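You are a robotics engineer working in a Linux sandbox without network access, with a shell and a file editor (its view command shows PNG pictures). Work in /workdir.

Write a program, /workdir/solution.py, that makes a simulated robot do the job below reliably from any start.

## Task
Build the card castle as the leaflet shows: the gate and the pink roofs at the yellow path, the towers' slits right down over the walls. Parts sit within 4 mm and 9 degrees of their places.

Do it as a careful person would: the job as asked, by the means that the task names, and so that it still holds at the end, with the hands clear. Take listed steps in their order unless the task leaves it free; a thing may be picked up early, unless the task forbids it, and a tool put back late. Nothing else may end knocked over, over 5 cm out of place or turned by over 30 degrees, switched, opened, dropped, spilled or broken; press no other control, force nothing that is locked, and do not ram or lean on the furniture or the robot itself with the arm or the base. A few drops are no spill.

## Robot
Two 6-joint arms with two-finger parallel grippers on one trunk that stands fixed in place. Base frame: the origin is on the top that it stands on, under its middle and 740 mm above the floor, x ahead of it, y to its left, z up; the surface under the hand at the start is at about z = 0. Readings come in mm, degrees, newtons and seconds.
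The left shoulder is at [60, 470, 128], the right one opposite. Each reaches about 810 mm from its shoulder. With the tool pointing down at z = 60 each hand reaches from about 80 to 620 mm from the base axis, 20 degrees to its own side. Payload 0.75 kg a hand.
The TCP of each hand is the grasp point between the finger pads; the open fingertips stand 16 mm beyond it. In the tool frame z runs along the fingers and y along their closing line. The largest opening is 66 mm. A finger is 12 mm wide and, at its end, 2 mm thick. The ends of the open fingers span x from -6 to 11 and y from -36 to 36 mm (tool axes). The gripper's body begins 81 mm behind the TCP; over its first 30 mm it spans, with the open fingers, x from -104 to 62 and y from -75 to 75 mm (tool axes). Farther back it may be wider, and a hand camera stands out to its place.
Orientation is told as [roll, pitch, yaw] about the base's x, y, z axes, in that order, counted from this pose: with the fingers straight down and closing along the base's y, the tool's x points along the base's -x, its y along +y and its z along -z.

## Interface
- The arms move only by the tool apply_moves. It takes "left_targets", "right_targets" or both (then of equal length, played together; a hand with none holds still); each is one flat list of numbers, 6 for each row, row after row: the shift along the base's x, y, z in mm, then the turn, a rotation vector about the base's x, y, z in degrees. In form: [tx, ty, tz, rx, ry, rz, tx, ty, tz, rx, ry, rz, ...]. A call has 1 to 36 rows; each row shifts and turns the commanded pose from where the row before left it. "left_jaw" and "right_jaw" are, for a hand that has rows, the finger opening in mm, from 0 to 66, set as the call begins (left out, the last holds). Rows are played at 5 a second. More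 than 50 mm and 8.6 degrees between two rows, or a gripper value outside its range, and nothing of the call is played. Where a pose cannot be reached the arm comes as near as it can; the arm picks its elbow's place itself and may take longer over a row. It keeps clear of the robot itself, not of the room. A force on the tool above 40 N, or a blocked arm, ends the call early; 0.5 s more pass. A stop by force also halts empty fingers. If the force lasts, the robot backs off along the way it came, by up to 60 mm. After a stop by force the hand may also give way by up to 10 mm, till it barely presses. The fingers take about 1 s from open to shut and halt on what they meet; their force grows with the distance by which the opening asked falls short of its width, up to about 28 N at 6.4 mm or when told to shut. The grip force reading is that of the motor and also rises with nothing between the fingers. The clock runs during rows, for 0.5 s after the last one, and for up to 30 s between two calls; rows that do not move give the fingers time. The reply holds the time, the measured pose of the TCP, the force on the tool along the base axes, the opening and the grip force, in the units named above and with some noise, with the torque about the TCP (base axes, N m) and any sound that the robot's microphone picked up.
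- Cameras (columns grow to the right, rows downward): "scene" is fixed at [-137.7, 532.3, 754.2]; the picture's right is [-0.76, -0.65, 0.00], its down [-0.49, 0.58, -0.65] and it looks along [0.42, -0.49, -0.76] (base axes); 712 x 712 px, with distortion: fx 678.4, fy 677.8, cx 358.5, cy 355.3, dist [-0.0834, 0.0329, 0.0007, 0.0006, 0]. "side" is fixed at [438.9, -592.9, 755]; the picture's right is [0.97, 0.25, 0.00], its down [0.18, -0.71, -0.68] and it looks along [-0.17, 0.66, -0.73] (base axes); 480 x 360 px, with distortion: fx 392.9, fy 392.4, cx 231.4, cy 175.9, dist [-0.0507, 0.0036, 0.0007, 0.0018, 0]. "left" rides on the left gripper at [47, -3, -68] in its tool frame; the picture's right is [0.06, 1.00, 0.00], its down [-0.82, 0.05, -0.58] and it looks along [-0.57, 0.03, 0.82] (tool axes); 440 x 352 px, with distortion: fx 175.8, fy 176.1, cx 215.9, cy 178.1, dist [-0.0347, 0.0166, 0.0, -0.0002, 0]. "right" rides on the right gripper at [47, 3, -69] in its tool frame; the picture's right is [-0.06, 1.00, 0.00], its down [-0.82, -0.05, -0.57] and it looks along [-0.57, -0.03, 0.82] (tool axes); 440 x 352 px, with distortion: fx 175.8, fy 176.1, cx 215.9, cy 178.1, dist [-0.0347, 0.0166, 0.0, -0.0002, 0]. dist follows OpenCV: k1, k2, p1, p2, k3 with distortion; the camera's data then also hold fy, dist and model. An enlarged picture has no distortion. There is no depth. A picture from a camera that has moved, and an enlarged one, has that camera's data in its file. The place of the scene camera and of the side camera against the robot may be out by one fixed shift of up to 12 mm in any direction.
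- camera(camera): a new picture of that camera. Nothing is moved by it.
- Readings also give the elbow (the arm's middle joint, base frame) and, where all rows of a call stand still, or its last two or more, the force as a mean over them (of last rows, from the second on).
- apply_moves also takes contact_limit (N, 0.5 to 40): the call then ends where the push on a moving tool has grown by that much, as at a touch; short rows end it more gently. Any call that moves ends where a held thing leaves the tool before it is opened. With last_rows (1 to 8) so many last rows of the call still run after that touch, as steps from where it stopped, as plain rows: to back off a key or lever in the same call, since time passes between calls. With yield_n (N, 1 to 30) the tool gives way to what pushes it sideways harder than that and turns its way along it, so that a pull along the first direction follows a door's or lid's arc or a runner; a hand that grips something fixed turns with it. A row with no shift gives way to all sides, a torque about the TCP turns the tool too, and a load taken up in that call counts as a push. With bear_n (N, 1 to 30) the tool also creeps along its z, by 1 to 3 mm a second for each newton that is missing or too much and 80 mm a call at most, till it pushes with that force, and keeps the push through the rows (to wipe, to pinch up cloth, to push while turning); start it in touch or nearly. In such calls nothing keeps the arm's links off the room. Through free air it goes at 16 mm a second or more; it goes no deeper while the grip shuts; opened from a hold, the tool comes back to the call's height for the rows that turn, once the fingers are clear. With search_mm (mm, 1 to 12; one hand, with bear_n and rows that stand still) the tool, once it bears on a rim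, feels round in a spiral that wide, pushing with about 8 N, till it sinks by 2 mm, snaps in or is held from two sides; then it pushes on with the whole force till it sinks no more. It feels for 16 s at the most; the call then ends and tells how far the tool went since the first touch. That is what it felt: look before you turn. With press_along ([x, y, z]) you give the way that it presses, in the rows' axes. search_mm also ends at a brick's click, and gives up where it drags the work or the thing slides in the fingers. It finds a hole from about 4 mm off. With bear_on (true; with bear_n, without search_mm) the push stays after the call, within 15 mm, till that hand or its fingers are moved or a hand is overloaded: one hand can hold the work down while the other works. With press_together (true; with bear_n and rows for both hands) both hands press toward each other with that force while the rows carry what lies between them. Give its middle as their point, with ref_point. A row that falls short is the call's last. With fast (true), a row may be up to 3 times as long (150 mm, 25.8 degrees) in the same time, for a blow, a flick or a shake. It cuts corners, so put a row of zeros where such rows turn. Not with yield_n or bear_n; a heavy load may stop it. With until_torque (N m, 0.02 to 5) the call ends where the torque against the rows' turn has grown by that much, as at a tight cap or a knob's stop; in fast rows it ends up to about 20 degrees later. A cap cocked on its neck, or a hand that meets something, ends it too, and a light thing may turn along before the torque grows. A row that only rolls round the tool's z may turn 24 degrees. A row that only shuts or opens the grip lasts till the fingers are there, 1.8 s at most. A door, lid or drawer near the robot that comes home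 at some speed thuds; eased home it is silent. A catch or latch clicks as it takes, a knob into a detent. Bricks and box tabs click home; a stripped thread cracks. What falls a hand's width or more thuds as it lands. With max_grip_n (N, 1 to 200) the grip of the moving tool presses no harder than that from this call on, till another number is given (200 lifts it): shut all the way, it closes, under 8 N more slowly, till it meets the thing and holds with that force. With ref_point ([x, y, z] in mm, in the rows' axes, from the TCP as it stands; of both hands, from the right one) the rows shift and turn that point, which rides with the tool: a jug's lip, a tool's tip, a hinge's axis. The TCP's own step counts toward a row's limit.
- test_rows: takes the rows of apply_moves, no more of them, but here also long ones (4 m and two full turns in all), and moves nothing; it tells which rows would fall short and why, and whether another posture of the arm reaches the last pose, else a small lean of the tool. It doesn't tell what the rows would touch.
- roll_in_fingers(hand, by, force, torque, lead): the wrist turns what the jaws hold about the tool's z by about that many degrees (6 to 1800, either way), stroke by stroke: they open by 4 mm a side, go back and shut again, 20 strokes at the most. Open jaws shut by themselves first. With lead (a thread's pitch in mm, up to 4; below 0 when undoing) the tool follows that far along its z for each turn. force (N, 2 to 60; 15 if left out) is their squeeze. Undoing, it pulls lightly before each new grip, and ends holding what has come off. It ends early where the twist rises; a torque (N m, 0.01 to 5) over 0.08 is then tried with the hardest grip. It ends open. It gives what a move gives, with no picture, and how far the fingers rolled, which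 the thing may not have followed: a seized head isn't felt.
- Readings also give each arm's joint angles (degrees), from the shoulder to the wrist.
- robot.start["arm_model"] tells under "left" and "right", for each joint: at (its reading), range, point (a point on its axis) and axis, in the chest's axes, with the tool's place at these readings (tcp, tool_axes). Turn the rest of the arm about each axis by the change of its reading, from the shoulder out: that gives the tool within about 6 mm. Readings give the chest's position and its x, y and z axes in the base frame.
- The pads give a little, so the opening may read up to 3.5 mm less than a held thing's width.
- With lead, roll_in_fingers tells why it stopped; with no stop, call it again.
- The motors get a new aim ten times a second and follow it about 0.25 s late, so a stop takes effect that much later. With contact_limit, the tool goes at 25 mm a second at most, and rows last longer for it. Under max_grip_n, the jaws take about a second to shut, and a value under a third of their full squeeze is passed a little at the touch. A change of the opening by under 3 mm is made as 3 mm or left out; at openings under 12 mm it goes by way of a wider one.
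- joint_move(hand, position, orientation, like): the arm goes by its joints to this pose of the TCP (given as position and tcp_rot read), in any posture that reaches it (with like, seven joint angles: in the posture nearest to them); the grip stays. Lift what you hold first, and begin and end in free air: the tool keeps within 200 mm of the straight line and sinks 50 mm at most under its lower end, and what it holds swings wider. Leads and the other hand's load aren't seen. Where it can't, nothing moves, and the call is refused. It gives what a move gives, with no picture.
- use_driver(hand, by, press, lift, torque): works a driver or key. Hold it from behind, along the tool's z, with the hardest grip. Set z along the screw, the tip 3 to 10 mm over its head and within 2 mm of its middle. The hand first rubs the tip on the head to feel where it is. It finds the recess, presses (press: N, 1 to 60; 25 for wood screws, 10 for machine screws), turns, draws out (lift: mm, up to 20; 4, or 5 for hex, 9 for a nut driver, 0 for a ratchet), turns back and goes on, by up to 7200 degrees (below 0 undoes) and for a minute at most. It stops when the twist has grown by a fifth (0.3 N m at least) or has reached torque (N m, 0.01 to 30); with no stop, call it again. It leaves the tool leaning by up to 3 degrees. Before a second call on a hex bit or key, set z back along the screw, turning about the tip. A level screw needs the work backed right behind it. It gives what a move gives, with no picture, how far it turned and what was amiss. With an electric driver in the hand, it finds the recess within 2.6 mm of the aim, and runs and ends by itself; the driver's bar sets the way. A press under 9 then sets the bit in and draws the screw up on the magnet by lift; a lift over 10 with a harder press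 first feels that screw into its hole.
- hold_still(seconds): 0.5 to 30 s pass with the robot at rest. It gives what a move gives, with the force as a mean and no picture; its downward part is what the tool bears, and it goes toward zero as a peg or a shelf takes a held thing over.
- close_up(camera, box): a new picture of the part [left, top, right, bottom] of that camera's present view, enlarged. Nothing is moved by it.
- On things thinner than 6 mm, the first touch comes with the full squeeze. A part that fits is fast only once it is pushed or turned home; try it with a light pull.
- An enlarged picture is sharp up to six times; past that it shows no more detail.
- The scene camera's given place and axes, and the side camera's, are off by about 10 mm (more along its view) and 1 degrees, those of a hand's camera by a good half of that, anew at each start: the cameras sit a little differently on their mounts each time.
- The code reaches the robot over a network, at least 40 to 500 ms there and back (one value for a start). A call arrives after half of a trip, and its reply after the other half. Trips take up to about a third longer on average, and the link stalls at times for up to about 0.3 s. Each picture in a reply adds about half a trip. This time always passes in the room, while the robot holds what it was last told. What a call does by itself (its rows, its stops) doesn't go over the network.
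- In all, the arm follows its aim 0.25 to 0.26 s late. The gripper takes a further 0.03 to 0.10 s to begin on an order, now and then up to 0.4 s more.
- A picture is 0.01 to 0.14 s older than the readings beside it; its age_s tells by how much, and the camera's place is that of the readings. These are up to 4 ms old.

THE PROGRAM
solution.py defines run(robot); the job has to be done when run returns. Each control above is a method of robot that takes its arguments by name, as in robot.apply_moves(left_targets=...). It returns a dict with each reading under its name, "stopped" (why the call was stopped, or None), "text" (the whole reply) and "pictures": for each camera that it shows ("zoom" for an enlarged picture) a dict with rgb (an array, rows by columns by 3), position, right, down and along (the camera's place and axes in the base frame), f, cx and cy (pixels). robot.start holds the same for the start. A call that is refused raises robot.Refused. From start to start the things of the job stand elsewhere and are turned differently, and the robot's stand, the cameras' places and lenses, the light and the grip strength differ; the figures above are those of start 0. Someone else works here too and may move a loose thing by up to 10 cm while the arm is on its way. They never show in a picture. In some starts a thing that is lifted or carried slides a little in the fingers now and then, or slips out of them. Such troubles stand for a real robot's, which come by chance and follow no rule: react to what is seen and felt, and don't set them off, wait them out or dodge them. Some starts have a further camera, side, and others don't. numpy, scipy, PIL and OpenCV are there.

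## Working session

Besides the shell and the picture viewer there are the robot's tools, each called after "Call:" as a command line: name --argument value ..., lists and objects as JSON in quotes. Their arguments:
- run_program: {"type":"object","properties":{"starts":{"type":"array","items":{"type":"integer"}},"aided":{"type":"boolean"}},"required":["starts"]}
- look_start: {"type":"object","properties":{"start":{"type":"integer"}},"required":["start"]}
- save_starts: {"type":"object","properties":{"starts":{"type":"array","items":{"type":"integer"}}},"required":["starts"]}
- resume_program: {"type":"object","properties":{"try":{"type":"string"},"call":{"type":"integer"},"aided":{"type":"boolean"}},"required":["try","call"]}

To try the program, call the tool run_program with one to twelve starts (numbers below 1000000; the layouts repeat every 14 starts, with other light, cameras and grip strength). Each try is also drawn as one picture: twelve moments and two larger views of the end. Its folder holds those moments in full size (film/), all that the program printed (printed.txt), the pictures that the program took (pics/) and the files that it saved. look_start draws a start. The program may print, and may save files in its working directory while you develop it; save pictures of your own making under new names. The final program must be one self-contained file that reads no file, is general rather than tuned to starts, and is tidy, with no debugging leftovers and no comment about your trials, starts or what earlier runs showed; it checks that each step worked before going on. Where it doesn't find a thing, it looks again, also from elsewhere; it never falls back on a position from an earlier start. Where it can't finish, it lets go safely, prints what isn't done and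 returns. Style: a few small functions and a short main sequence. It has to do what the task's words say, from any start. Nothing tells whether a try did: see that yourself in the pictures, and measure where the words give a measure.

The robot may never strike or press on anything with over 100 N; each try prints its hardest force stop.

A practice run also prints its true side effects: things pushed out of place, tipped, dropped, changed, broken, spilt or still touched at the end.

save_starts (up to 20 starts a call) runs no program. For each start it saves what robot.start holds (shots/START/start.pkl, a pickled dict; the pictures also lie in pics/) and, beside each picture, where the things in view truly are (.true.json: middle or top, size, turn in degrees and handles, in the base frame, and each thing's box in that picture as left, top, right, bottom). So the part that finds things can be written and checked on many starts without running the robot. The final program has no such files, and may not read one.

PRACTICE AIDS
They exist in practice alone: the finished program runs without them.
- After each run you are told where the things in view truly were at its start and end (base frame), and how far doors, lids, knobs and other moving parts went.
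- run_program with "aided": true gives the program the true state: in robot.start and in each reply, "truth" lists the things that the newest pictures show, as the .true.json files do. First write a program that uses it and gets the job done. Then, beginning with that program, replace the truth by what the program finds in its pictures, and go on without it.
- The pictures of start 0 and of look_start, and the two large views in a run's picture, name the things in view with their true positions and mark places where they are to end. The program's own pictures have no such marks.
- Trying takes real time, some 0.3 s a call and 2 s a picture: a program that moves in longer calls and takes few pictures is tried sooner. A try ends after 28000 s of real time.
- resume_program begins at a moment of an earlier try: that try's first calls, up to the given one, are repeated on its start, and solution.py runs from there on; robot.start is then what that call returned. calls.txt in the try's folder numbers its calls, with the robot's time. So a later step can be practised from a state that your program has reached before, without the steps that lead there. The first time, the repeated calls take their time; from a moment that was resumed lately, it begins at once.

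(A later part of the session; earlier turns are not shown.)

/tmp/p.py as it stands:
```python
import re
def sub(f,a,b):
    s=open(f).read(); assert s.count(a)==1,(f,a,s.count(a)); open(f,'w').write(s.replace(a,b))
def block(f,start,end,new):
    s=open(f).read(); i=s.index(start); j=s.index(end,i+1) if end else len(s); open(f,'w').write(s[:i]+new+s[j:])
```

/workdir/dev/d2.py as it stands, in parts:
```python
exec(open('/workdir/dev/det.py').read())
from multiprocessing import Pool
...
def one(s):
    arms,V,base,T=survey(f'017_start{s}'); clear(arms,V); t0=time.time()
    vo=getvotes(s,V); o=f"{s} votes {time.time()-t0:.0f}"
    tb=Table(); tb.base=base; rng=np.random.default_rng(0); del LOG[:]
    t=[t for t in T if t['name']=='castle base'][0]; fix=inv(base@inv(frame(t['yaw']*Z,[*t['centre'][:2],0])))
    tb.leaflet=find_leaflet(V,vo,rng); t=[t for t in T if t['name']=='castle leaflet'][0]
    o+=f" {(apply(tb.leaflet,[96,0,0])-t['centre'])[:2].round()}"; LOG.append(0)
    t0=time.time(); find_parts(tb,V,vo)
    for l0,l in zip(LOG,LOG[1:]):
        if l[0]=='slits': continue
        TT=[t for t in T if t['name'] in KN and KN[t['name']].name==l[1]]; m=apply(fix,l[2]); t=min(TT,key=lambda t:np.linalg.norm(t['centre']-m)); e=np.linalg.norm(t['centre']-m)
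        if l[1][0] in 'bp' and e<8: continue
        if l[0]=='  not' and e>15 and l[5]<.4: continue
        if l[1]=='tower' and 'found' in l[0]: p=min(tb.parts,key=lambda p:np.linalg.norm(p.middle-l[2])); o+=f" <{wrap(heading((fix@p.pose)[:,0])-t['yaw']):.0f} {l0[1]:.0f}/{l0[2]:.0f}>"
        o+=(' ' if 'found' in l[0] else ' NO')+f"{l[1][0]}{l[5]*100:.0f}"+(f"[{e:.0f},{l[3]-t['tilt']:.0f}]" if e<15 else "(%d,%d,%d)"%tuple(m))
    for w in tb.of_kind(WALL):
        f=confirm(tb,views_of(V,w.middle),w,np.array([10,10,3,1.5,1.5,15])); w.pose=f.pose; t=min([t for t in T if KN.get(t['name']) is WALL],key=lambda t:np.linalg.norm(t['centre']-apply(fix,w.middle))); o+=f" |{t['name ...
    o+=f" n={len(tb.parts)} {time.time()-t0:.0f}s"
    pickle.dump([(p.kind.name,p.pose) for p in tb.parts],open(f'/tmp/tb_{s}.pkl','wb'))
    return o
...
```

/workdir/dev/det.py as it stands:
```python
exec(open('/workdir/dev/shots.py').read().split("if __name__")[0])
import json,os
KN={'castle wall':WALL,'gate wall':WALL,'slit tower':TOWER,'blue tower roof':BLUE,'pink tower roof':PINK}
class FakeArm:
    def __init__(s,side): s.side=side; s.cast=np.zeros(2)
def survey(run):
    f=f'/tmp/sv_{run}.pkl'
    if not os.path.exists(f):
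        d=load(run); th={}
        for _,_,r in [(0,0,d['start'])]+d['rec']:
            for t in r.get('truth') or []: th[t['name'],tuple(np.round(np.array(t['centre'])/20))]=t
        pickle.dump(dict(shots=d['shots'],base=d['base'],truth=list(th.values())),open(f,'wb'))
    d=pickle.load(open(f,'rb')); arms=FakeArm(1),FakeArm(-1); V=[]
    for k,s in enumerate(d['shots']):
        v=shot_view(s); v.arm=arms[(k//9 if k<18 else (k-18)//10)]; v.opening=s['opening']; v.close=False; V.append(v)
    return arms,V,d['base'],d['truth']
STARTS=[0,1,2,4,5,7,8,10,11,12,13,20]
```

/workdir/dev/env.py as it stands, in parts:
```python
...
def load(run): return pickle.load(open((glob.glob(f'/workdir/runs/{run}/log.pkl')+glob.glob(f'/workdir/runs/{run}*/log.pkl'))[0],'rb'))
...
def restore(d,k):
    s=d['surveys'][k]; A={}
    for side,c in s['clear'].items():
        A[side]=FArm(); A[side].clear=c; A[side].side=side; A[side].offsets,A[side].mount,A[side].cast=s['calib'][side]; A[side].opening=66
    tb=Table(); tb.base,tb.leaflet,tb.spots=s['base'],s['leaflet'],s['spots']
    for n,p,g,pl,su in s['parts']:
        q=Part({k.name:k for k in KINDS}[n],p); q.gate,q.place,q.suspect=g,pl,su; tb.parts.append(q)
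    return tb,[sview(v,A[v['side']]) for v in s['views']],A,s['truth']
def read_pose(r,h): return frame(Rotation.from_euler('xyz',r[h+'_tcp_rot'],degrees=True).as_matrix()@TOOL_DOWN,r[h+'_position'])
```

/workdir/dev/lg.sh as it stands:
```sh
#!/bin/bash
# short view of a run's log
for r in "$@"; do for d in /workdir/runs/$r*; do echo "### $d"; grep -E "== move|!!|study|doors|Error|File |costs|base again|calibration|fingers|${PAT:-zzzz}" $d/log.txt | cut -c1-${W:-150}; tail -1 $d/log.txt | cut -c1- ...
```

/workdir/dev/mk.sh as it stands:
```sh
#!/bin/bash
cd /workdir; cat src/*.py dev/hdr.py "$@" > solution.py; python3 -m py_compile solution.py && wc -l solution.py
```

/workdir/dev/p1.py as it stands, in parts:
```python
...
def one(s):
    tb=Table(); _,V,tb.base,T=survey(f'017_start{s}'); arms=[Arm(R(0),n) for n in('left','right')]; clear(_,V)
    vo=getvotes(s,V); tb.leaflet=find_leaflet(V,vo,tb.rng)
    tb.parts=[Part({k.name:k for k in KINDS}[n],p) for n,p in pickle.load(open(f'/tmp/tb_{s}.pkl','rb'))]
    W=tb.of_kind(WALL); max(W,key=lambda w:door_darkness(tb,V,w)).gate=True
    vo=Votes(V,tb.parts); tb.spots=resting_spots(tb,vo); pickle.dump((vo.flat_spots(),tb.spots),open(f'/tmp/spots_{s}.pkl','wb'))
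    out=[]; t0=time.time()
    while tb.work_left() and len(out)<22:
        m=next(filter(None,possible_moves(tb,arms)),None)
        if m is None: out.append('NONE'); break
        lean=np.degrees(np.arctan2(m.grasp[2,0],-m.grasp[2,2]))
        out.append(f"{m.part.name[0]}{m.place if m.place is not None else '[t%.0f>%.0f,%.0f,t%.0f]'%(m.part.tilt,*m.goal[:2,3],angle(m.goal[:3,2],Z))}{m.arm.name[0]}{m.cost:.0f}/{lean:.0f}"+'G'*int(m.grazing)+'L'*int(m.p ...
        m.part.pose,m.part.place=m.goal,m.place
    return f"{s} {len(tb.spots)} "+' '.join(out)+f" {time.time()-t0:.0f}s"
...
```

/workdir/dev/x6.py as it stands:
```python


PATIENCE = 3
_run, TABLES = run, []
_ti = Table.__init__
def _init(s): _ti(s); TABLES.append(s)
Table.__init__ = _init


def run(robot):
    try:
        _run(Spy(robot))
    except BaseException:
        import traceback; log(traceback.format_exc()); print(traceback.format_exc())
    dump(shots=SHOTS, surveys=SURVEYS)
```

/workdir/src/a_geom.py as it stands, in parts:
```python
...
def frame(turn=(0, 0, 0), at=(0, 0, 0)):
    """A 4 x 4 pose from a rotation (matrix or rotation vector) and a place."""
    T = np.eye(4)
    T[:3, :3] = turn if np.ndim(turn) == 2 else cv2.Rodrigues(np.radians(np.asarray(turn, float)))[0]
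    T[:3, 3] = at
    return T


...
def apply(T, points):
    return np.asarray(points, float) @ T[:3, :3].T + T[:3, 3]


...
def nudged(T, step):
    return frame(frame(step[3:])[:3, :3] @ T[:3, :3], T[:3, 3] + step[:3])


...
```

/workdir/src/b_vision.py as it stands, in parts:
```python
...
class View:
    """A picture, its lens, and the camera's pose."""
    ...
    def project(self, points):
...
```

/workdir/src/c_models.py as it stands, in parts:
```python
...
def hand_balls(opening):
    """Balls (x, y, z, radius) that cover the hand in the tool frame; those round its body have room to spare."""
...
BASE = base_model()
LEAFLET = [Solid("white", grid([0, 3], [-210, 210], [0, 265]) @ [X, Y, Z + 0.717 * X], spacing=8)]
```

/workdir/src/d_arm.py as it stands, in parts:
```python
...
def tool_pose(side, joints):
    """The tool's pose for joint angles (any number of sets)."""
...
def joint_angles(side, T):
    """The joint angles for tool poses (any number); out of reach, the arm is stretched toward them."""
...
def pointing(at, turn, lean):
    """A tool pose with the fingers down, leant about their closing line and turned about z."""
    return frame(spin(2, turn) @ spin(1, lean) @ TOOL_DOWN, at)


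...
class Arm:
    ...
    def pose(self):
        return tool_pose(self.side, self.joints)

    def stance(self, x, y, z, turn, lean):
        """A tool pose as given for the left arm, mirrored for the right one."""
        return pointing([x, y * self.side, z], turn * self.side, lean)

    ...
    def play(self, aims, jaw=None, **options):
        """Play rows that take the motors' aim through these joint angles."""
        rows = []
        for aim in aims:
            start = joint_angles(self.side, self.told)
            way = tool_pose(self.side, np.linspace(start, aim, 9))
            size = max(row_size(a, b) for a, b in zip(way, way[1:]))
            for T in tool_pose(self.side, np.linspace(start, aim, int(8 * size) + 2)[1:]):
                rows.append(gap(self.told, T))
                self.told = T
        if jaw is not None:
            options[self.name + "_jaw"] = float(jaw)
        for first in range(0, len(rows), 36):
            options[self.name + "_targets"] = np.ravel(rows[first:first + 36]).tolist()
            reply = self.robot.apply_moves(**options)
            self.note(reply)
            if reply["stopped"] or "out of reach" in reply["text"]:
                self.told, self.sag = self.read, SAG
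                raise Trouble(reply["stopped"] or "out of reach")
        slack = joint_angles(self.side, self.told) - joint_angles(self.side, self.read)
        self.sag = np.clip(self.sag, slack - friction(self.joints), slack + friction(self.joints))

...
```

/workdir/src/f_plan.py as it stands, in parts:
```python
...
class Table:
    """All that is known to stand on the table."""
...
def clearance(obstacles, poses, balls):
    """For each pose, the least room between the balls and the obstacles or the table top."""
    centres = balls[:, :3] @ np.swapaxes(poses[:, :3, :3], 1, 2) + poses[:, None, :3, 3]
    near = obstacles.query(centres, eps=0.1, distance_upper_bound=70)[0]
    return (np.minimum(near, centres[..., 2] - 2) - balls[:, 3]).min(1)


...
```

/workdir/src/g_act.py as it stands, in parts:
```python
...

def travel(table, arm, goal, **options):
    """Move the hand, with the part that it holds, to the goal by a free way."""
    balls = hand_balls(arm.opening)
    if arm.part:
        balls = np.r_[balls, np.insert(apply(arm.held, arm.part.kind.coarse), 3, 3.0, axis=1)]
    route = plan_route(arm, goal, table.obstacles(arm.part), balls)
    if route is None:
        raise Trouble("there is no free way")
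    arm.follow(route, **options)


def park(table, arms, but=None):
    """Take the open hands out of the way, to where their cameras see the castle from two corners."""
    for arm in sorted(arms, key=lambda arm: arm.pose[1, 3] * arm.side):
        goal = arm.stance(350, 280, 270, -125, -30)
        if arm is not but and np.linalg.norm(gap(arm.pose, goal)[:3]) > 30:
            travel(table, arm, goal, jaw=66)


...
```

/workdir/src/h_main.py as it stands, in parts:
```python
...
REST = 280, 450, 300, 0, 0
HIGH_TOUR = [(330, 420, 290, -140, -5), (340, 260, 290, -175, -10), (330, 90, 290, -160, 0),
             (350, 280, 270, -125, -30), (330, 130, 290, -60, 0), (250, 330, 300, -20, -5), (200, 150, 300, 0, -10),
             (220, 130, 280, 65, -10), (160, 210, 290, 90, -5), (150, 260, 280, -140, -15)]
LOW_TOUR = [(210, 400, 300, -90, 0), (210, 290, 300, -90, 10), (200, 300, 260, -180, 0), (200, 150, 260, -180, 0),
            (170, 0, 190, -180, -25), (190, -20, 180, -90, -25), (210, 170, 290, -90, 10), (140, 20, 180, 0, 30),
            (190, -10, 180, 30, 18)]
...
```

View /tmp/a.png

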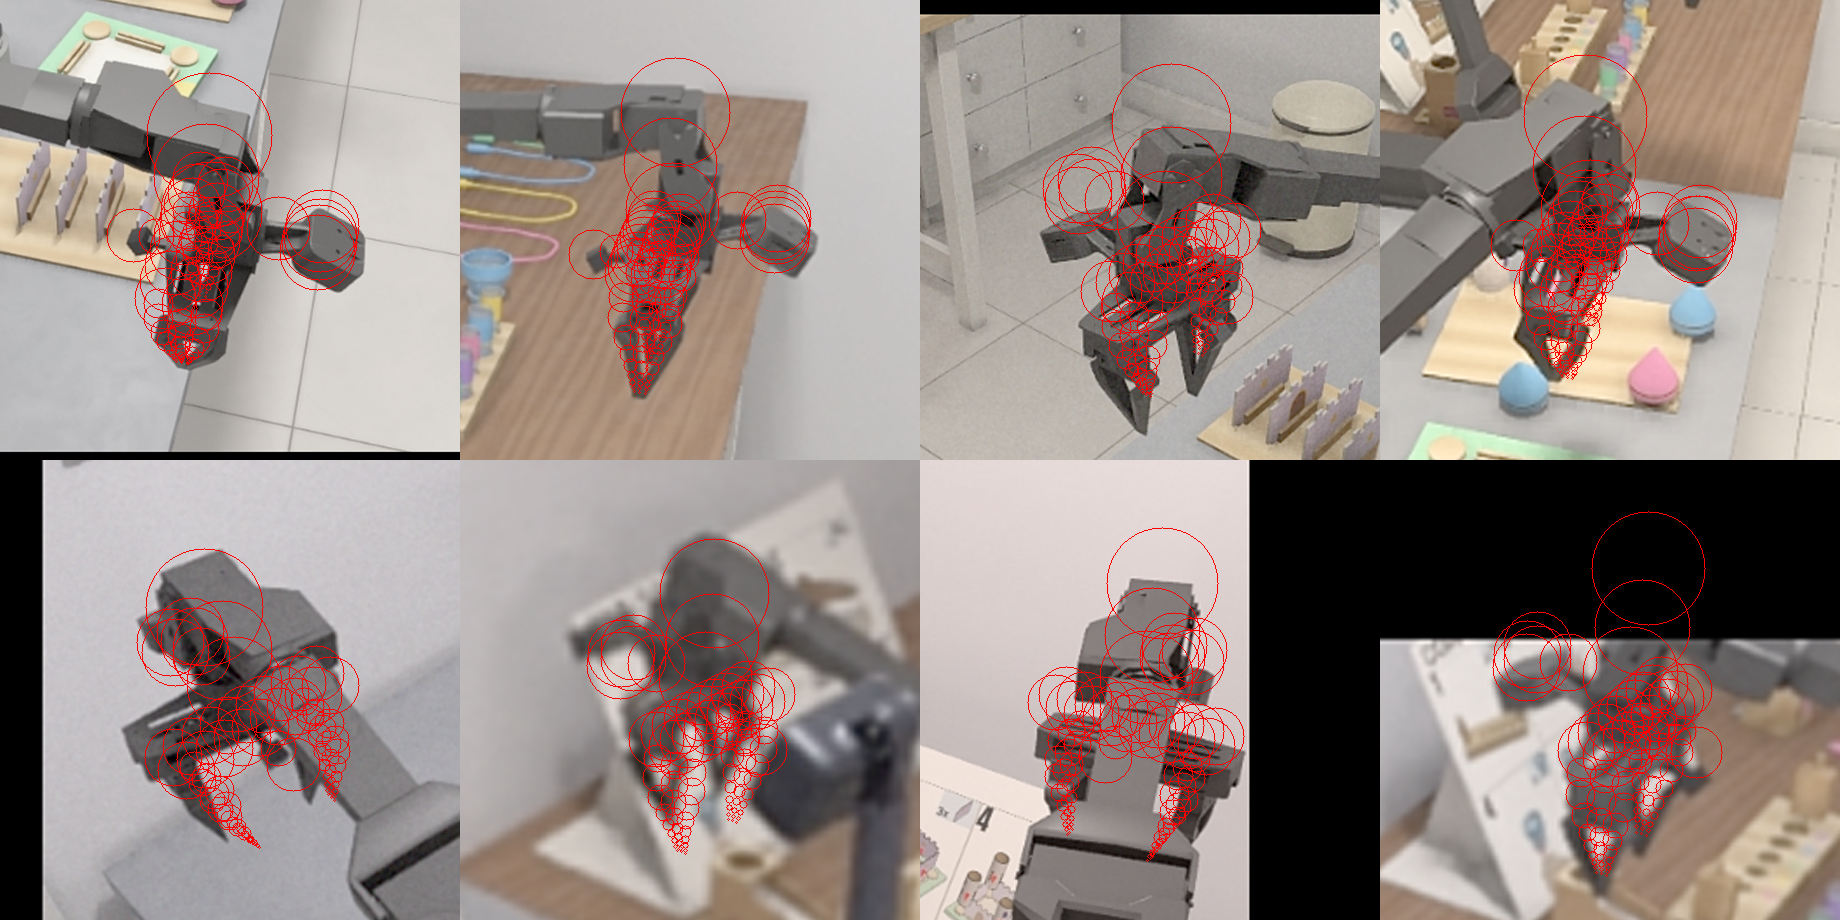

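```bash
cd /workdir; cat > /tmp/v.py <<'E'
exec(open('/workdir/dev/env.py').read())
from PIL import Image
d=load('020_start2'); tb,V,A,T=restore(d,0)
L=frame(7*Z,[438,-56,0])@frame(at=[-96.5,0,0]); ims=[]
views=[View(d['start']['pictures'][c]) for c in ('scene','side') if c in d['start']['pictures']]+[V[k] for k in (9,10,11,28,29,30)]
for v in views[:6]:
    k=600/v.size[0]; im=cv2.resize(v.picture['rgb'],None,fx=k,fy=k)
    for sl,c in ((.717,(255,0,0)),(.506,(0,255,0))):
        C=np.array([[0,-210,0],[0,210,0],[265*sl,210,265],[265*sl,-210,265]])
        P=np.concatenate([np.linspace(a,b,60) for a,b in zip(C,np.roll(C,1,0))]); P=apply(L,P); P=P[(P-v.eye)@v.pose[:3,2]>20]
        for x,y in v.project(P)*k: cv2.circle(im,(int(x),int(y)),1,c,-1)
    ims.append(np.pad(im,((0,max(0,600-len(im))),(0,0),(0,0)))[:480])
Image.fromarray(np.vstack([np.hstack(ims[:3]),np.hstack(ims[3:])])).save('/tmp/a.png')
E
python3 /tmp/v.py
```

```text
(no output)
```

View /tmp/a.png

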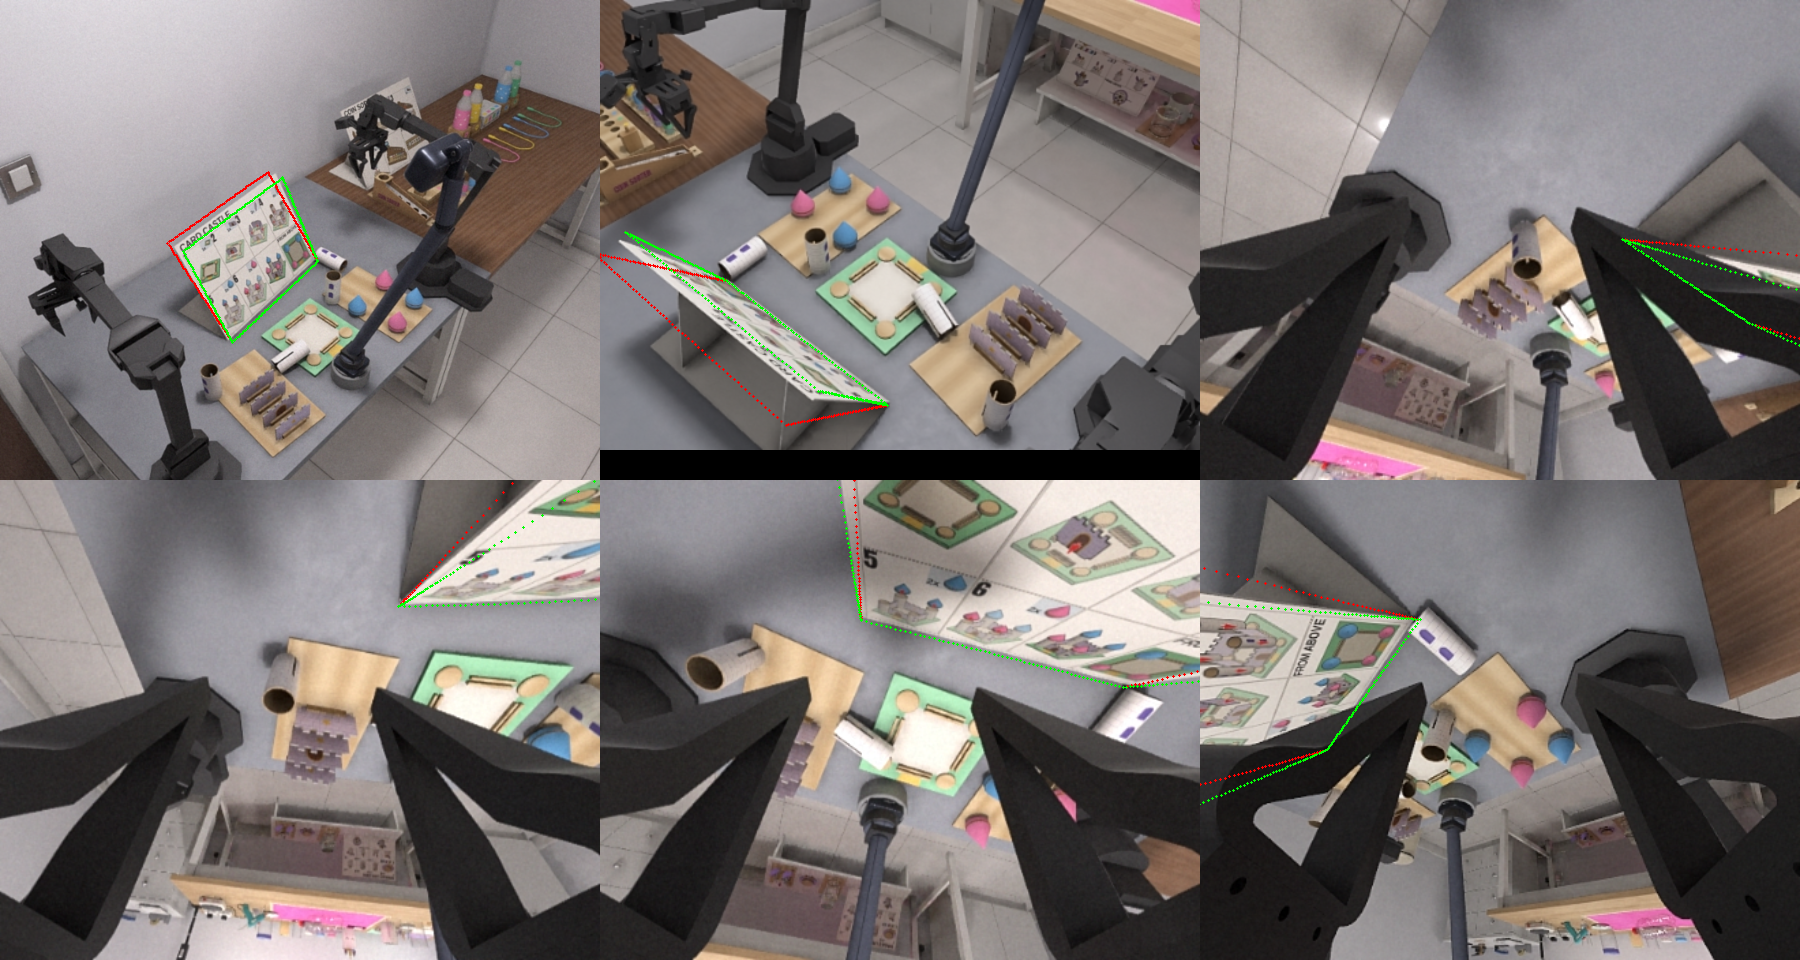

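```bash
cd /workdir; cat > /tmp/e.py <<'E'
exec(open('/tmp/p.py').read())
sub('src/c_models.py',"Z + 0.717 * X","Z + 0.505 * X")
E
python3 /tmp/e.py; dev/mk.sh dev/x6.py; cat > /tmp/v.py <<'E'
exec(open('/workdir/dev/det.py').read())
for s in STARTS:
    d=load(f'017_start{s}'); t=[t for _,_,r in d['rec'] for t in r.get('truth') or [] if t['name']=='castle leaflet']
    c=np.array(t[0]['centre']); yaw=t[0]['yaw']+90; L=frame(yaw*Z,c*[1,1,0])@frame(at=[-96.5,0,0]); ob=cKDTree(apply(L,Table.LEAFLET_CLOUD)); b=hand_balls(66); out=[]
    for h in('left','right'):
        P=read_pose(d['start'],h); m=(999,)
        for k,(n,kw,r) in enumerate(d['rec']):
            for row in np.reshape(kw.get(h+'_targets',[]),(-1,6)):
                P=nudged(P,row); m=min(m,(round((ob.query(apply(P,b[:,:3]))[0]-b[:,3]).min()),k))
        out.append(m)
    print(s,c,yaw,np.abs(np.subtract(t[-1]['centre'],c)).max(),out)
E
python3 /tmp/v.py;  OMP_NUM_THREADS=1 python3 dev/p1.py "[0,7,5,1,2,10,12,13]"
```

```text
1704 solution.py
0 [-171.  109.  133.] 183.0 0.0 [(251, 24), (248, 47)]
1 [ 443. -105.  133.] -4.0 0.0 [(103, 58), (46, 81)]
2 [438. -56. 133.] 7.0 0.0 [(59, 58), (79, 79)]
4 [498.  -4. 133.] 9.0 0.0 [(92, 58), (141, 79)]
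5 [470. -90. 133.] 5.0 0.0 [(99, 58), (103, 81)]
7 [-195.   66.  133.] 178.0 0.0 [(278, 24), (279, 47)]
8 [ 485. -133.  133.] -19.0 0.0 [(201, 58), (54, 79)]
10 [461. -93. 133.] -6.0 0.0 [(127, 58), (69, 81)]
11 [422. -80. 133.] 4.0 0.0 [(55, 58), (44, 79)]
12 [432.   4. 133.] -15.0 0.0 [(103, 58), (17, 79)]
13 [509. -66. 133.] 6.0 0.0 [(127, 58), (137, 81)]
20 [455.  47. 133.] 12.0 0.0 [(35, 60), (134, 79)]
0 3412 g0r0/-20 w2r0/-20 w1r0/-20 w3r0/-20 t5r0/-20 t6r0/-20 t7l0/-20 t[t90>194,315,t90]l18/-135L t4l3/-40L b11l0/-20 b10l0/-30 p8l0/-20 p9l0/-35 5s
7 2844 g0r0/-20 w2r0/-30 w3r2/-20 w1r2/-30 t4r0/-20 t6l0/-30 t5r1/-40 t[t90>112,-142,t90]l33/-135L t[t90>225,-387,t90]r19/-135L t7r4/-40L b10l0/-20 b11l0/-30 p8l0/-20 p9l0/-20 9s
5 2203 g0l0/-30 w3l0/-25 w2l1/-5 w1l2/-35 t6l0/-20 t7l0/-20 t4r2/-45L t[t89>290,-376,t90]r18/-105L t5r8/-55L b10r0/-20 b11r0/-35 p9r0/-25 p8r1/-40 11s
1 1912 g0l0/-30 w3l0/-20 w2l0/-15 w1l1/-45 t7l0/-20 t4l0/-20 t5r10/-60L t[t90>228,-228,t0]r9/-75L t6r0/-20 b10r0/-20 b11r0/-30 p9r0/-20 p8r0/-30 9s
2 1778 t[t75>216,174,t0]r11/-50L g0l0/-35 w3l0/-30 w2l1/-15 w1l3/-45 t7l0/-20 t5r0/-25 t6l0/-25 t[t89>294,-336,t0]r8/-75L t4r0/-35 b10r0/-20 b11r0/-30 p9r0/-25 p8r1/-40 12s
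10 1656 t[t78>330,168,t0]l1/-30L g0l0/-30 w3l0/-20 w2l0/-10 w1l1/-45 t4l0/-20 t7l0/-20 t5r0/-20 t6l0/-25 b10r0/-20 b11r0/-30 p9r0/-20 p[t17>224,-306,t12]r6/-65 p8r0/-30 9s
12 1903 t[t75>300,252,t0]l0/-25L g0l0/-35 w3l0/-25 w2l0/-20 w1l2/-40 t6l0/-20 t7l0/-20 t5r1/-40L t4l7/-40L b10r0/-20 b11r1/-40 p9r0/-30 p8r5/-50 6s
13 2649 g0l0/-30 w3l0/-20 w2l1/-5 w1l2/-45 t6r0/-20 t5r0/-20 t7l0/-20 t[t90>192,144,t0]l9/-75L t4l0/-25 b10r0/-20 b11r0/-35 p9r0/-20 p8r1/-35 6s
```

```bash
cd /workdir; cat > /tmp/v.py <<'E'
exec(open('/workdir/dev/env.py').read())
LL=[(443,-105,-4),(438,-56,7),(498,-4,9),(470,-90,5),(485,-133,-19),(461,-93,-6),(422,-80,4),(432,4,-15),(509,-66,6),(455,47,12),(420,60,-18),(420,0,-20)]
b=hand_balls(66)
def chk(tour):
  S=[pointing([x,-y,z],-t,l) for x,y,z,t,l in [REST]+tour+[REST]]; Q=joint_angles(-1,np.array(S))
  for x,y,yaw in LL:
    res=[]
    for m in (1,-1):
      L=frame(m*yaw*Z,[x,m*y,0])@frame(at=[-96.5,0,0]); ob=cKDTree(apply(L,Table.LEAFLET_CLOUD))
      res.append([int(clearance(ob,tool_pose(-1,np.linspace(a,c,20)),b).min()) for a,c in zip(Q,Q[1:])])
    print(x,y,yaw,np.min(res,0))
chk(HIGH_TOUR); chk(LOW_TOUR)
E
python3 /tmp/v.py
```

```text
443 -105 -4 [271 270 270  54  53 272 280 260 260 257 260]
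438 -56 7 [271 270 270  51 247 272 280 260 260 257 260]
498 -4 9 [271 270 270 250 247 272 280 260 260 257 260]
470 -90 5 [271 270 270 250 247 272 280 260 260 257 260]
485 -133 -19 [271 270 270  54  54 272 280 260 260 257 260]
461 -93 -6 [271 270 270 250 247 272 280 260 260 257 260]
422 -80 4 [271 270 270  53  56 272 280 260 260 257 260]
432 4 -15 [271  62  56  17  19  64 280 260 260 257 260]
509 -66 6 [271 270 270 250 247 272 280 260 260 257 260]
455 47 12 [271 270 270  39  36 272 280 260 260 257 260]
420 60 -18 [271 270  31   8  24  32 280 260 260 257 260]
420 0 -20 [271  38  30   2   0  42 280 260 260 257 260]
443 -105 -4 [282 282 242 242 170 157 160 163 160 162]
438 -56 7 [282 282 242 242 170 157 160 163 160 162]
498 -4 9 [282 282 242 242 170 157 160 163 160 162]
470 -90 5 [282 282 242 242 170 157 160 163 160 162]
485 -133 -19 [282 282 242 242 170 157 160 163 160 162]
461 -93 -6 [282 282 242 242 170 157 160 163 160 162]
422 -80 4 [282 282 242 242 170 157 160 163 160 162]
432 4 -15 [282 282 242 242 170 157 160 163 160  58]
509 -66 6 [282 282 242 242 170 157 160 163 160 162]
455 47 12 [282 282 242 242 170 157 160 163 160 162]
420 60 -18 [282 282 242 242 170 157 160 163 160  24]
420 0 -20 [282 282 242 242 170 157 160 163 160  31]
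```

```bash
cd /workdir; cat > /tmp/e.py <<'E'
exec(open('/tmp/p.py').read())
sub('src/h_main.py',"(350, 280, 270, -125, -30)","PARKED")
sub('src/g_act.py',"arm.stance(350, 280, 270, -125, -30)","arm.stance(*PARKED)")
sub('src/g_act.py',"def travel(table","""PARKED = 325, 280, 280, -122, -27  # a stance: x, y, z, turn and lean


def travel(table""")
E
python3 /tmp/e.py; dev/mk.sh dev/x6.py; python3 /tmp/v.py | sed -n '8p;11,12p'
```

```text
1707 solution.py
432 4 -15 [271  62  56  37  34  64 280 260 260 257 260]
420 60 -18 [271 270  31  20  28  32 280 260 260 257 260]
420 0 -20 [271  38  30  14  10  42 280 260 260 257 260]
```

Call:
run_program --starts '[0,7,2,13]' --aided true

```text
start 0: the program ran to its end; ended at 1325 s after 986 calls; force stops 0; side effects: none; picture: runs/021_start0/film.png
truly, at the start (base frame, mm): castle base middle [216.0, -49.0, 10.0], turned -91.0 degrees; gate wall middle [305.0, -262.0, 38.0], turned 91.0 degrees; slit tower middle [125.0, -329.0, 54.0], turned -120.0 degrees; pink tower roof middle [331.0, 156.0, 39.0], turned -110.0 degrees; castle wall middle [260.0, -262.0, 38.0], turned 91.0 degrees; slit tower middle [158.0, -217.0, 54.0], turned 116.0 degrees; pink tower roof middle [207.0, 243.0, 39.0], turned -67.0 degrees; castle wall middle [215.0, -263.0, 38.0], turned 91.0 degrees; slit tower middle [10.0, 195.0, 22.0], turned -78.0 degrees; blue tower roof middle [353.0, 271.0, 39.0], turned -75.0 degrees; castle wall middle [350.0, -261.0, 38.0], turned 91.0 degrees; slit tower middle [107.0, 293.0, 54.0], turned 130.0 degrees; blue tower roof middle [202.0, 112.0, 36.0], turned -134.0 degrees; tower board middle [219.0, 214.0, 3.0], turned 92.0 degrees; wall board middle [235.0, -263.0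, 10.0], turned 91.0 degrees
truly, at the end (base frame, mm): castle base middle [216.0, -49.0, 10.0], turned -91.0 degrees; gate wall middle [151.0, -47.0, 44.0], turned -90.0 degrees; slit tower middle [280.0, -114.0, 60.0], turned 89.0 degrees; pink tower roof middle [151.0, -113.0, 130.0], turned 149.0 degrees; castle wall middle [281.0, -50.0, 44.0], turned 89.0 degrees; slit tower middle [151.0, -113.0, 60.0], turned -1.0 degrees; pink tower roof middle [152.0, 17.0, 130.0], turned -149.0 degrees; castle wall middle [218.0, 16.0, 44.0], turned -1.0 degrees; slit tower middle [152.0, 17.0, 60.0], turned -90.0 degrees; blue tower roof middle [282.0, 16.0, 130.0], turned -73.0 degrees; castle wall middle [216.0, -114.0, 44.0], turned 180.0 degrees; slit tower middle [282.0, 15.0, 60.0], turned 180.0 degrees; blue tower roof middle [281.0, -114.0, 130.0], turned -117.0 degrees; wall board middle [235.0, -263.0, 10.0], turned 91.0 degrees; tower board middle [219.0, 214.0, 3.0], turned 92.0 degrees
Looking again: the tower doesn't go in.
Looking again: the tower sits badly in the fingers.
The castle is built.

start 7: the program ran to its end; ended at 660 s after 402 calls; force stops 0; side effects: none; picture: runs/021_start7/film.png
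truly, at the start (base frame, mm): castle base middle [192.0, 28.0, 10.0], turned 79.0 degrees; gate wall middle [245.0, -200.0, 38.0], turned 90.0 degrees; slit tower middle [101.0, -330.0, 48.0], turned 141.0 degrees; pink tower roof middle [299.0, 231.0, 39.0], turned -49.0 degrees; castle wall middle [200.0, -200.0, 38.0], turned 90.0 degrees; slit tower middle [37.0, -135.0, 54.0], turned -165.0 degrees; pink tower roof middle [178.0, 326.0, 39.0], turned 26.0 degrees; castle wall middle [155.0, -200.0, 38.0], turned 90.0 degrees; slit tower middle [43.0, 233.0, 54.0], turned -164.0 degrees; blue tower roof middle [284.0, 319.0, 39.0], turned 40.0 degrees; castle wall middle [290.0, -200.0, 38.0], turned 90.0 degrees; slit tower middle [-42.0, 274.0, 22.0], turned -97.0 degrees; blue tower roof middle [171.0, 227.0, 39.0], turned -92.0 degrees; tower board middle [173.0, 270.0, 3.0], turned 88.0 degrees; wall board middle [175.0, -200.0, 10.0], turned 90.0 degrees
truly, at the end (base frame, mm): castle base middle [192.0, 29.0, 10.0], turned 79.0 degrees; gate wall middle [255.0, 17.0, 44.0], turned 79.0 degrees; slit tower middle [101.0, -330.0, 48.0], turned 141.0 degrees; pink tower roof middle [299.0, 231.0, 39.0], turned -49.0 degrees; castle wall middle [158.0, 35.0, 18.0], turned 79.0 degrees; slit tower middle [37.0, -135.0, 54.0], turned -165.0 degrees; pink tower roof middle [178.0, 326.0, 39.0], turned 26.0 degrees; castle wall middle [155.0, -200.0, 38.0], turned 90.0 degrees; slit tower middle [43.0, 233.0, 54.0], turned -164.0 degrees; blue tower roof middle [284.0, 319.0, 39.0], turned 40.0 degrees; castle wall middle [117.0, 48.0, 21.0], turned -101.0 degrees; slit tower middle [-42.0, 274.0, 22.0], turned -97.0 degrees; blue tower roof middle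 [171.0, 227.0, 39.0], turned -92.0 degrees; tower board middle [173.0, 270.0, 3.0], turned 88.0 degrees; wall board middle [175.0, -200.0, 10.0], turned 90.0 degrees; castle leaflet middle [-195.0, 66.0, 133.0], turned 88.0 degrees
Looking again: stopped in row 11 (right hand): the held thing left the tool; the commanded pose is now the measured one.
Looking again: not all parts are seen.
Looking again: the wall doesn't go in.
Not done: 3 x wall, 4 x tower, 2 x blue roof, 2 x pink roof

start 2: the program ran to its end; ended at 1251 s after 892 calls; force stops 0; side effects: none; picture: runs/021_start2/film.png
truly, at the start (base frame, mm): castle base middle [160.0, -30.0, 10.0], turned -90.0 degrees; gate wall middle [40.0, 216.0, 38.0], turned -95.0 degrees; slit tower middle [211.0, 283.0, 54.0], turned -130.0 degrees; pink tower roof middle [7.0, -214.0, 39.0], turned 101.0 degrees; castle wall middle [85.0, 212.0, 38.0], turned -95.0 degrees; slit tower middle [138.0, 78.0, 33.0], turned -8.0 degrees; pink tower roof middle [135.0, -324.0, 39.0], turned 130.0 degrees; castle wall middle [130.0, 208.0, 38.0], turned -95.0 degrees; slit tower middle [211.0, -174.0, 54.0], turned -111.0 degrees; blue tower roof middle [25.0, -323.0, 39.0], turned 20.0 degrees; castle wall middle [-4.0, 220.0, 38.0], turned -95.0 degrees; slit tower middle [318.0, -292.0, 22.0], turned -86.0 degrees; blue tower roof middle [129.0, -187.0, 39.0], turned -76.0 degrees; coin chute middle [330.0, -695.0, 46.0], turned 180.0 degrees; tower board middle [110.0, -258.0, 3.0], turned -89.0 degrees; castle leaflet middle [438.0, -56.0, 133.0], turned -83.0 degrees
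truly, at the end (base frame, mm): castle base middle [160.0, -30.0, 10.0], turned -90.0 degrees; gate wall middle [95.0, -30.0, 44.0], turned -90.0 degrees; slit tower middle [95.0, 35.0, 60.0], turned -90.0 degrees; pink tower roof middle [96.0, 34.0, 130.0], turned 99.0 degrees; castle wall middle [160.0, 35.0, 44.0], turned 0.0 degrees; slit tower middle [225.0, 35.0, 60.0], turned -179.0 degrees; pink tower roof middle [96.0, -96.0, 130.0], turned 113.0 degrees; castle wall middle [225.0, -30.0, 44.0], turned -90.0 degrees; slit tower middle [225.0, -95.0, 60.0], turned 90.0 degrees; blue tower roof middle [224.0, 34.0, 130.0], turned -34.0 degrees; castle wall middle [161.0, -95.0, 44.0], turned 1.0 degrees; slit tower middle [95.0, -95.0, 60.0], turned 0.0 degrees; blue tower roof middle [224.0, -95.0, 130.0], turned -79.0 degrees; castle leaflet middle [438.0, -56.0, 133.0], turned -83.0 degrees; tower board middle [110.0, -258.0, 3.0], turned -89.0 degrees; wall board middle [110.0, 210.0, 10.0], turned -95.0 degrees
Looking again: not all that is built sits in its place.
Looking again: not all that is built sits in its place.
Looking again: out of reach.
The castle is built.

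start 13: the program ran to its end; ended at 1088 s after 746 calls; force stops 0; side effects: none; picture: runs/021_start13/film.png
truly, at the start (base frame, mm): castle base middle [184.0, -36.0, 10.0], turned -91.0 degrees; gate wall middle [56.0, 208.0, 38.0], turned -92.0 degrees; slit tower middle [219.0, 276.0, 54.0], turned 19.0 degrees; pink tower roof middle [22.0, -195.0, 39.0], turned -159.0 degrees; castle wall middle [101.0, 206.0, 38.0], turned -92.0 degrees; slit tower middle [360.0, 99.0, 22.0], turned 29.0 degrees; pink tower roof middle [134.0, -275.0, 39.0], turned 173.0 degrees; castle wall middle [146.0, 204.0, 38.0], turned -92.0 degrees; slit tower middle [212.0, -214.0, 54.0], turned -17.0 degrees; blue tower roof middle [3.0, -309.0, 39.0], turned -45.0 degrees; castle wall middle [11.0, 210.0, 38.0], turned -92.0 degrees; slit tower middle [255.0, -325.0, 54.0], turned 166.0 degrees; blue tower roof middle [134.0, -193.0, 39.0], turned -53.0 degrees; coin chute middle [330.0, -695.0, 46.0], turned 180.0 degrees; tower board middle [135.0, -256.0, 3.0], turned -88.0 degrees; castle leaflet middle [509.0, -66.0, 133.0], turned -84.0 degrees
truly, at the end (base frame, mm): castle base middle [184.0, -36.0, 10.0], turned -91.0 degrees; gate wall middle [119.0, -34.0, 44.0], turned -91.0 degrees; slit tower middle [250.0, 28.0, 60.0], turned 179.0 degrees; pink tower roof middle [22.0, -195.0, 39.0], turned -159.0 degrees; castle wall middle [250.0, -37.0, 44.0], turned 89.0 degrees; slit tower middle [121.0, 31.0, 60.0], turned -93.0 degrees; pink tower roof middle [134.0, -275.0, 39.0], turned 173.0 degrees; castle wall middle [185.0, 30.0, 44.0], turned -1.0 degrees; slit tower middle [118.0, -99.0, 60.0], turned -1.0 degrees;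 blue tower roof middle [3.0, -309.0, 39.0], turned -45.0 degrees; castle wall middle [184.0, -100.0, 44.0], turned -1.0 degrees; slit tower middle [248.0, -102.0, 60.0], turned 86.0 degrees; blue tower roof middle [248.0, -102.0, 130.0], turned -57.0 degrees; tower board middle [135.0, -256.0, 3.0], turned -88.0 degrees; wall board middle [126.0, 205.0, 10.0], turned -92.0 degrees; castle leaflet middle [509.0, -66.0, 133.0], turned -84.0 degrees
Looking again: a wall isn't where it was.
Looking again: out of reach.
Looking again: the fingers met something.
Looking again: out of reach.
Not done: 1 x blue roof, 2 x pink roof
```

```bash
cd /workdir; W=130 dev/lg.sh 021 | grep -v -E "costs|fingers|calibration|doors"
```

```text
### /workdir/runs/021_start0
  120 study wall [ 353. -261.   40.] [ 2.43  0.27 -2.99  0.33 -2.43 -0.18] 0.53 #0 #1 #2
  124 study tower [ 160. -216.   55.] [-0.1   0.21  0.14  0.13 -0.56  0.33] 0.88 #3 #4 #5
  129 study tower [111. 292.  54.] [ 0.02 -0.48  1.7   0.27  0.02 -0.17] 0.97 #6 #7 #8
  132 study tower [ 128. -329.   56.] [ 0.39 -0.73  0.95  0.16  0.25 90.08] 0.82 #9 #10 #11
  136 study tower [ 14. 195.  22.] [-0.4   0.93 -2.61 -1.21 -0.32 -0.43] 0.71 #12 #13 #14
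  149 == move gate [ 307. -262.   39.] 0 [154. -48.  12.] right 0.01 -20.0 124
  171 == move wall [ 353. -261.   40.] 1 [ 218. -115.   13.] right 0.01 -20.0 163
  191 == move wall [ 261. -262.   40.] 2 [284. -51.  13.] right 0.01 -20.0 201
  208 == move wall [ 217. -263.   40.] 3 [220.  15.  13.] right 0.01 -20.0 238
  228 == move tower [ 160. -216.   55.] 5 [ 154. -115.   13.] right 0.01 -20.0 275
  259 == move tower [111. 292.  54.] 7 [285.  14.  13.] left 0.01 -20.0 333
  297 == move tower [ 128. -329.   56.] 4 [154.  15.  13.] right 0.01 -20.0 405
  365 !! TROUBLE the tower doesn't go in 519
  407 base again [-0.21  1.06 -1.27  0.03  0.01 -0.3 ] 0.89
  416 study tower [  58. -272.   49.] [ -1.67  -1.49   1.87   0.04   0.09 -90.94] 0.86 #325 #326 #327
  417 == move tower [  58. -272.   49.] 6 [ 283. -115.   12.] right 0.01 -20.0 587
  456 == move tower [ 14. 195.  22.] None [246. 310.  22.] left 19.09 -135.0 642
  473 == move tower [264. 354.  22.] 4 [155.  15.  13.] left 2.61 -40.0 669
  535 base again [ 0.46  1.5  -1.23  0.05  0.03 -0.3 ] 0.89
  546 study tower [271. 354.  48.] [  0.83   0.22   0.85  -0.04   0.25 -10.6 ] 0.94 #418 #419 #420
  546 == move tower [271. 354.  48.] 4 [156.  17.  12.] left 0.01 -20.0 769
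  577 == move blue roof [355. 270.  41.] 11 [285.  14. 100.] left 0.01 -20.0 821
  610 == move blue roof [205. 112.  39.] 10 [ 284. -116.  100.] left 0.38 -30.0 879
  630 == move pink roof [211. 242.  42.] 8 [155.  16. 100.] left 0.01 -20.0 917
  647 == move pink roof [335. 155.  41.] 9 [ 154. -114.  100.] left 0.54 -35.0 951
  667    built gate 0 [-0.14  0.09  0.02  0.05 -0.27 -0.07] ([151.0, -47.0, 44.0], -90.0, 0)
### /workdir/runs/021_start13
  118 study tower [ 209. -220.   55.] [ 0.52 -1.16  1.23 -0.2   0.22 -0.34] 0.86 #0 #1 #2
  123 study tower [ 248. -331.   54.] [-0.69 -0.66  1.35 -0.27  0.1  -0.5 ] 0.94 #3 #4 #5
  128 study tower [228. 272.  53.] [ 1.57  0.5   1.67  0.37 -0.2   0.32] 0.68 #6 #7 #8
  134 study tower [363.  93.  20.] [  0.79   1.21  -1.82 -42.37  78.35  -1.86] 0.77 #9 #10 #11
  148 == move gate [ 61. 207.  39.] 0 [119. -37.  12.] left 0.24 -25.0 118
  164 == move wall [152. 200.  42.] 3 [188.  26.  14.] left 0.01 -20.0 152
  168 !! TROUBLE a wall isn't where it was 156
  192 base again [-0.89 -0.53 -2.16  0.16 -0.18  0.17] 0.89
  204 study wall [152. 201.  38.] [ 3.82 -0.28 -3.21 -0.63 -5.   -0.05] 0.6 #39 #40 #41
  204 == move wall [152. 201.  38.] 3 [187.  26.  12.] left 0.01 -20.0 214
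  221 == move wall [ 15. 210.  39.] 1 [ 182. -104.   14.] left 0.35 -35.0 250
  241 == move wall [107. 204.  42.] 2 [250. -42.  13.] left 0.61 -10.0 289
  260 == move tower [ 248. -331.   54.] 6 [ 246. -108.   13.] right 0.01 -20.0 327
  290 == move tower [ 209. -220.   55.] 5 [ 116. -103.   14.] right 0.01 -20.0 381
  319 == move tower [228. 272.  53.] 7 [251.  21.  10.] left 0.01 -20.0 439
  358 == move tower [363.  93.  20.] None [222. 234.   6.] left 8.21 -75.0 496
  372 == move tower [222. 234.  54.] 4 [123.  28.  13.] left 0.01 -20.0 520
  402 == move blue roof [ 131. -196.   40.] 10 [ 248. -107.   99.] right 0.02 -20.0 572
  421 == move blue roof [  -2. -310.   40.] 11 [254.  23.  98.] right 1.74 -35.0 611
  423 !! TROUBLE out of reach 614
  449 base again [-1.2   0.53 -1.7   0.16 -0.12  0.51] 0.86
  460 study blue roof [  -3. -310.   41.] [-0.13 -0.27  0.78 -0.03  0.35  4.56] 0.91 #385 #386 #387
  460 == move blue roof [  -3. -310.   41.] 11 [252.  24.  97.] right 0.57 -35.0 672
  489 base again [-0.98  0.34 -1.83  0.1  -0.05  0.17] 0.9
  500 study blue roof [  -4. -310.   40.] [-0.22 -0.14 -0.29 -0.04  0.52  1.28] 0.91 #411 #412 #413
  500 == move blue roof [  -4. -310.   40.] 11 [253.  24.  97.] right 0.4 -35.0 739
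  501 !! TROUBLE out of reach 742
  501 !! TROUBLE out of reach 742
### /workdir/runs/021_start2
  113 study tower [215. 287.  52.] [ -0.01  -0.     1.23   0.5   -1.02 -91.65] 0.91 #0 #1 #2
  118 study tower [ 217. -171.   56.] [ 1.41  1.21  1.25  0.27 -1.33  0.34] 0.89 #3 #4 #5
  123 study tower [142.  80.  33.] [-0.    1.18 -0.43  1.38  1.86 -0.46] 0.71 #9 #10 #11
  129 study tower [ 324. -290.   27.] [ 0.31  0.66  1.44  0.52  0.38 -0.4 ] 0.9 #12 #13 #14
  146 == move tower [142.  80.  33.] None [216. 156.   6.] left 8.9 -75.0 118
  162 == move gate [ 43. 219.  36.] 0 [100. -28.  12.] left 0.2 -30.0 141
  179 == move wall [ 88. 214.  37.] 3 [167.  37.  13.] left 0.01 -20.0 179
  212 == move wall [134. 212.  39.] 2 [232. -28.  14.] left 0.61 -15.0 243
  229 !! TROUBLE not all that is built sits in its place 277
  254 base again [-2.33 -0.2  -2.85  0.13 -0.34 -0.31] 0.91
  265 study wall [228. -27.  44.] [-2.78  0.58 -2.12  0.25 -3.33 -0.35] 0.73 #115 #116 #117
  265 == move wall [ -2. 223.  38.] 1 [165. -93.  12.] left 2.17 -40.0 335
  282 !! TROUBLE not all that is built sits in its place 373
  304 base again [-1.84  0.05 -2.12  0.25 -0.2  -0.23] 0.91
  314 study wall [228. -27.  45.] [-1.96 -0.71 -1.99  0.17 -0.39 -0.15] 0.72 #158 #159 #160
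  315 == move tower [216. 156.  54.] 7 [230.  37.  12.] left 0.01 -20.0 431
  343 == move tower [ 217. -171.   56.] 6 [232. -93.  15.] right 0.01 -20.0 483
  373 == move tower [215. 287.  52.] 4 [102.  36.  13.] left 0.02 -25.0 538
  410 == move tower [ 324. -290.   27.] None [ 246. -390.    0.] right 8.1 -75.0 593
  425 == move tower [ 246. -390.   48.] 5 [103. -94.  15.] right 0.02 -25.0 621
  463 == move blue roof [ 134. -185.   41.] 10 [232. -91. 102.] right 0.01 -20.0 682
  482 == move blue roof [  30. -321.   40.] 11 [232.  39. 100.] right 0.13 -30.0 722
  483 !! TROUBLE out of reach 723
  509 base again [-1.99  0.42 -1.56  0.14 -0.09 -0.56] 0.9
  515 == move blue roof [  76. -288.   40.] 11 [230.  38.  98.] right 0.01 -20.0 774
  537 == move pink roof [ 139. -322.   41.] 9 [102. -92. 101.] right 0.02 -25.0 815
  554 == move pink roof [  12. -212.   39.] 8 [102.  38. 100.] right 0.68 -40.0 851
  576    built gate 0 [-0.   -0.    0.18  0.17 -0.05 -0.08] ([95.0, -30.0, 44.0], -90.0, 0)
### /workdir/runs/021_start7
  119 study wall [ 239. -201.   39.] [ 0.5  -1.15 -3.29 -0.21  0.54 -0.22] 0.69 #0 #1 #2
  122 study tower [  31. -136.   54.] [-0.29 -0.11 -0.27 -0.04 -0.26 -0.53] 0.82 #3 #4 #5
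  126 study tower [ 38. 232.  55.] [ 0.45 -0.67  0.44 -0.28 -0.16 -0.21] 0.91 #6 #7 #8
  130 study tower [  94. -332.   48.] [ 0.31  0.52  1.75 -0.09 -0.52 -0.48] 0.85 #9 #10 #11
  133 study tower [-48. 273.  24.] [ -0.22  -0.15  -0.33 -89.15  10.41   0.53] 0.73 #12 #13 #14
  147 == move gate [ 239. -201.   39.] 0 [250.  15.  12.] right 0.37 -20.0 124
  165 == move wall [ 193. -202.   41.] 2 [122.  39.  13.] right 0.2 -30.0 161
  172 !! TROUBLE stopped in row 11 (right hand): the held thing left the tool; the commanded pose is now the measured one 175
  197 base again [-0.15  1.05 -0.61  0.05 -0.16  0.09] 0.76
  223 !! TROUBLE not all parts are seen 226
  254 base again [-0.29  1.4  -0.69  0.12 -0.01 -0.04] 0.79
  276 == move wall [ 284. -202.   43.] 2 [122.  40.  12.] right 0.2 -30.0 278
  339 !! TROUBLE the wall doesn't go in 394
  339 !! TROUBLE the wall doesn't go in 394
```

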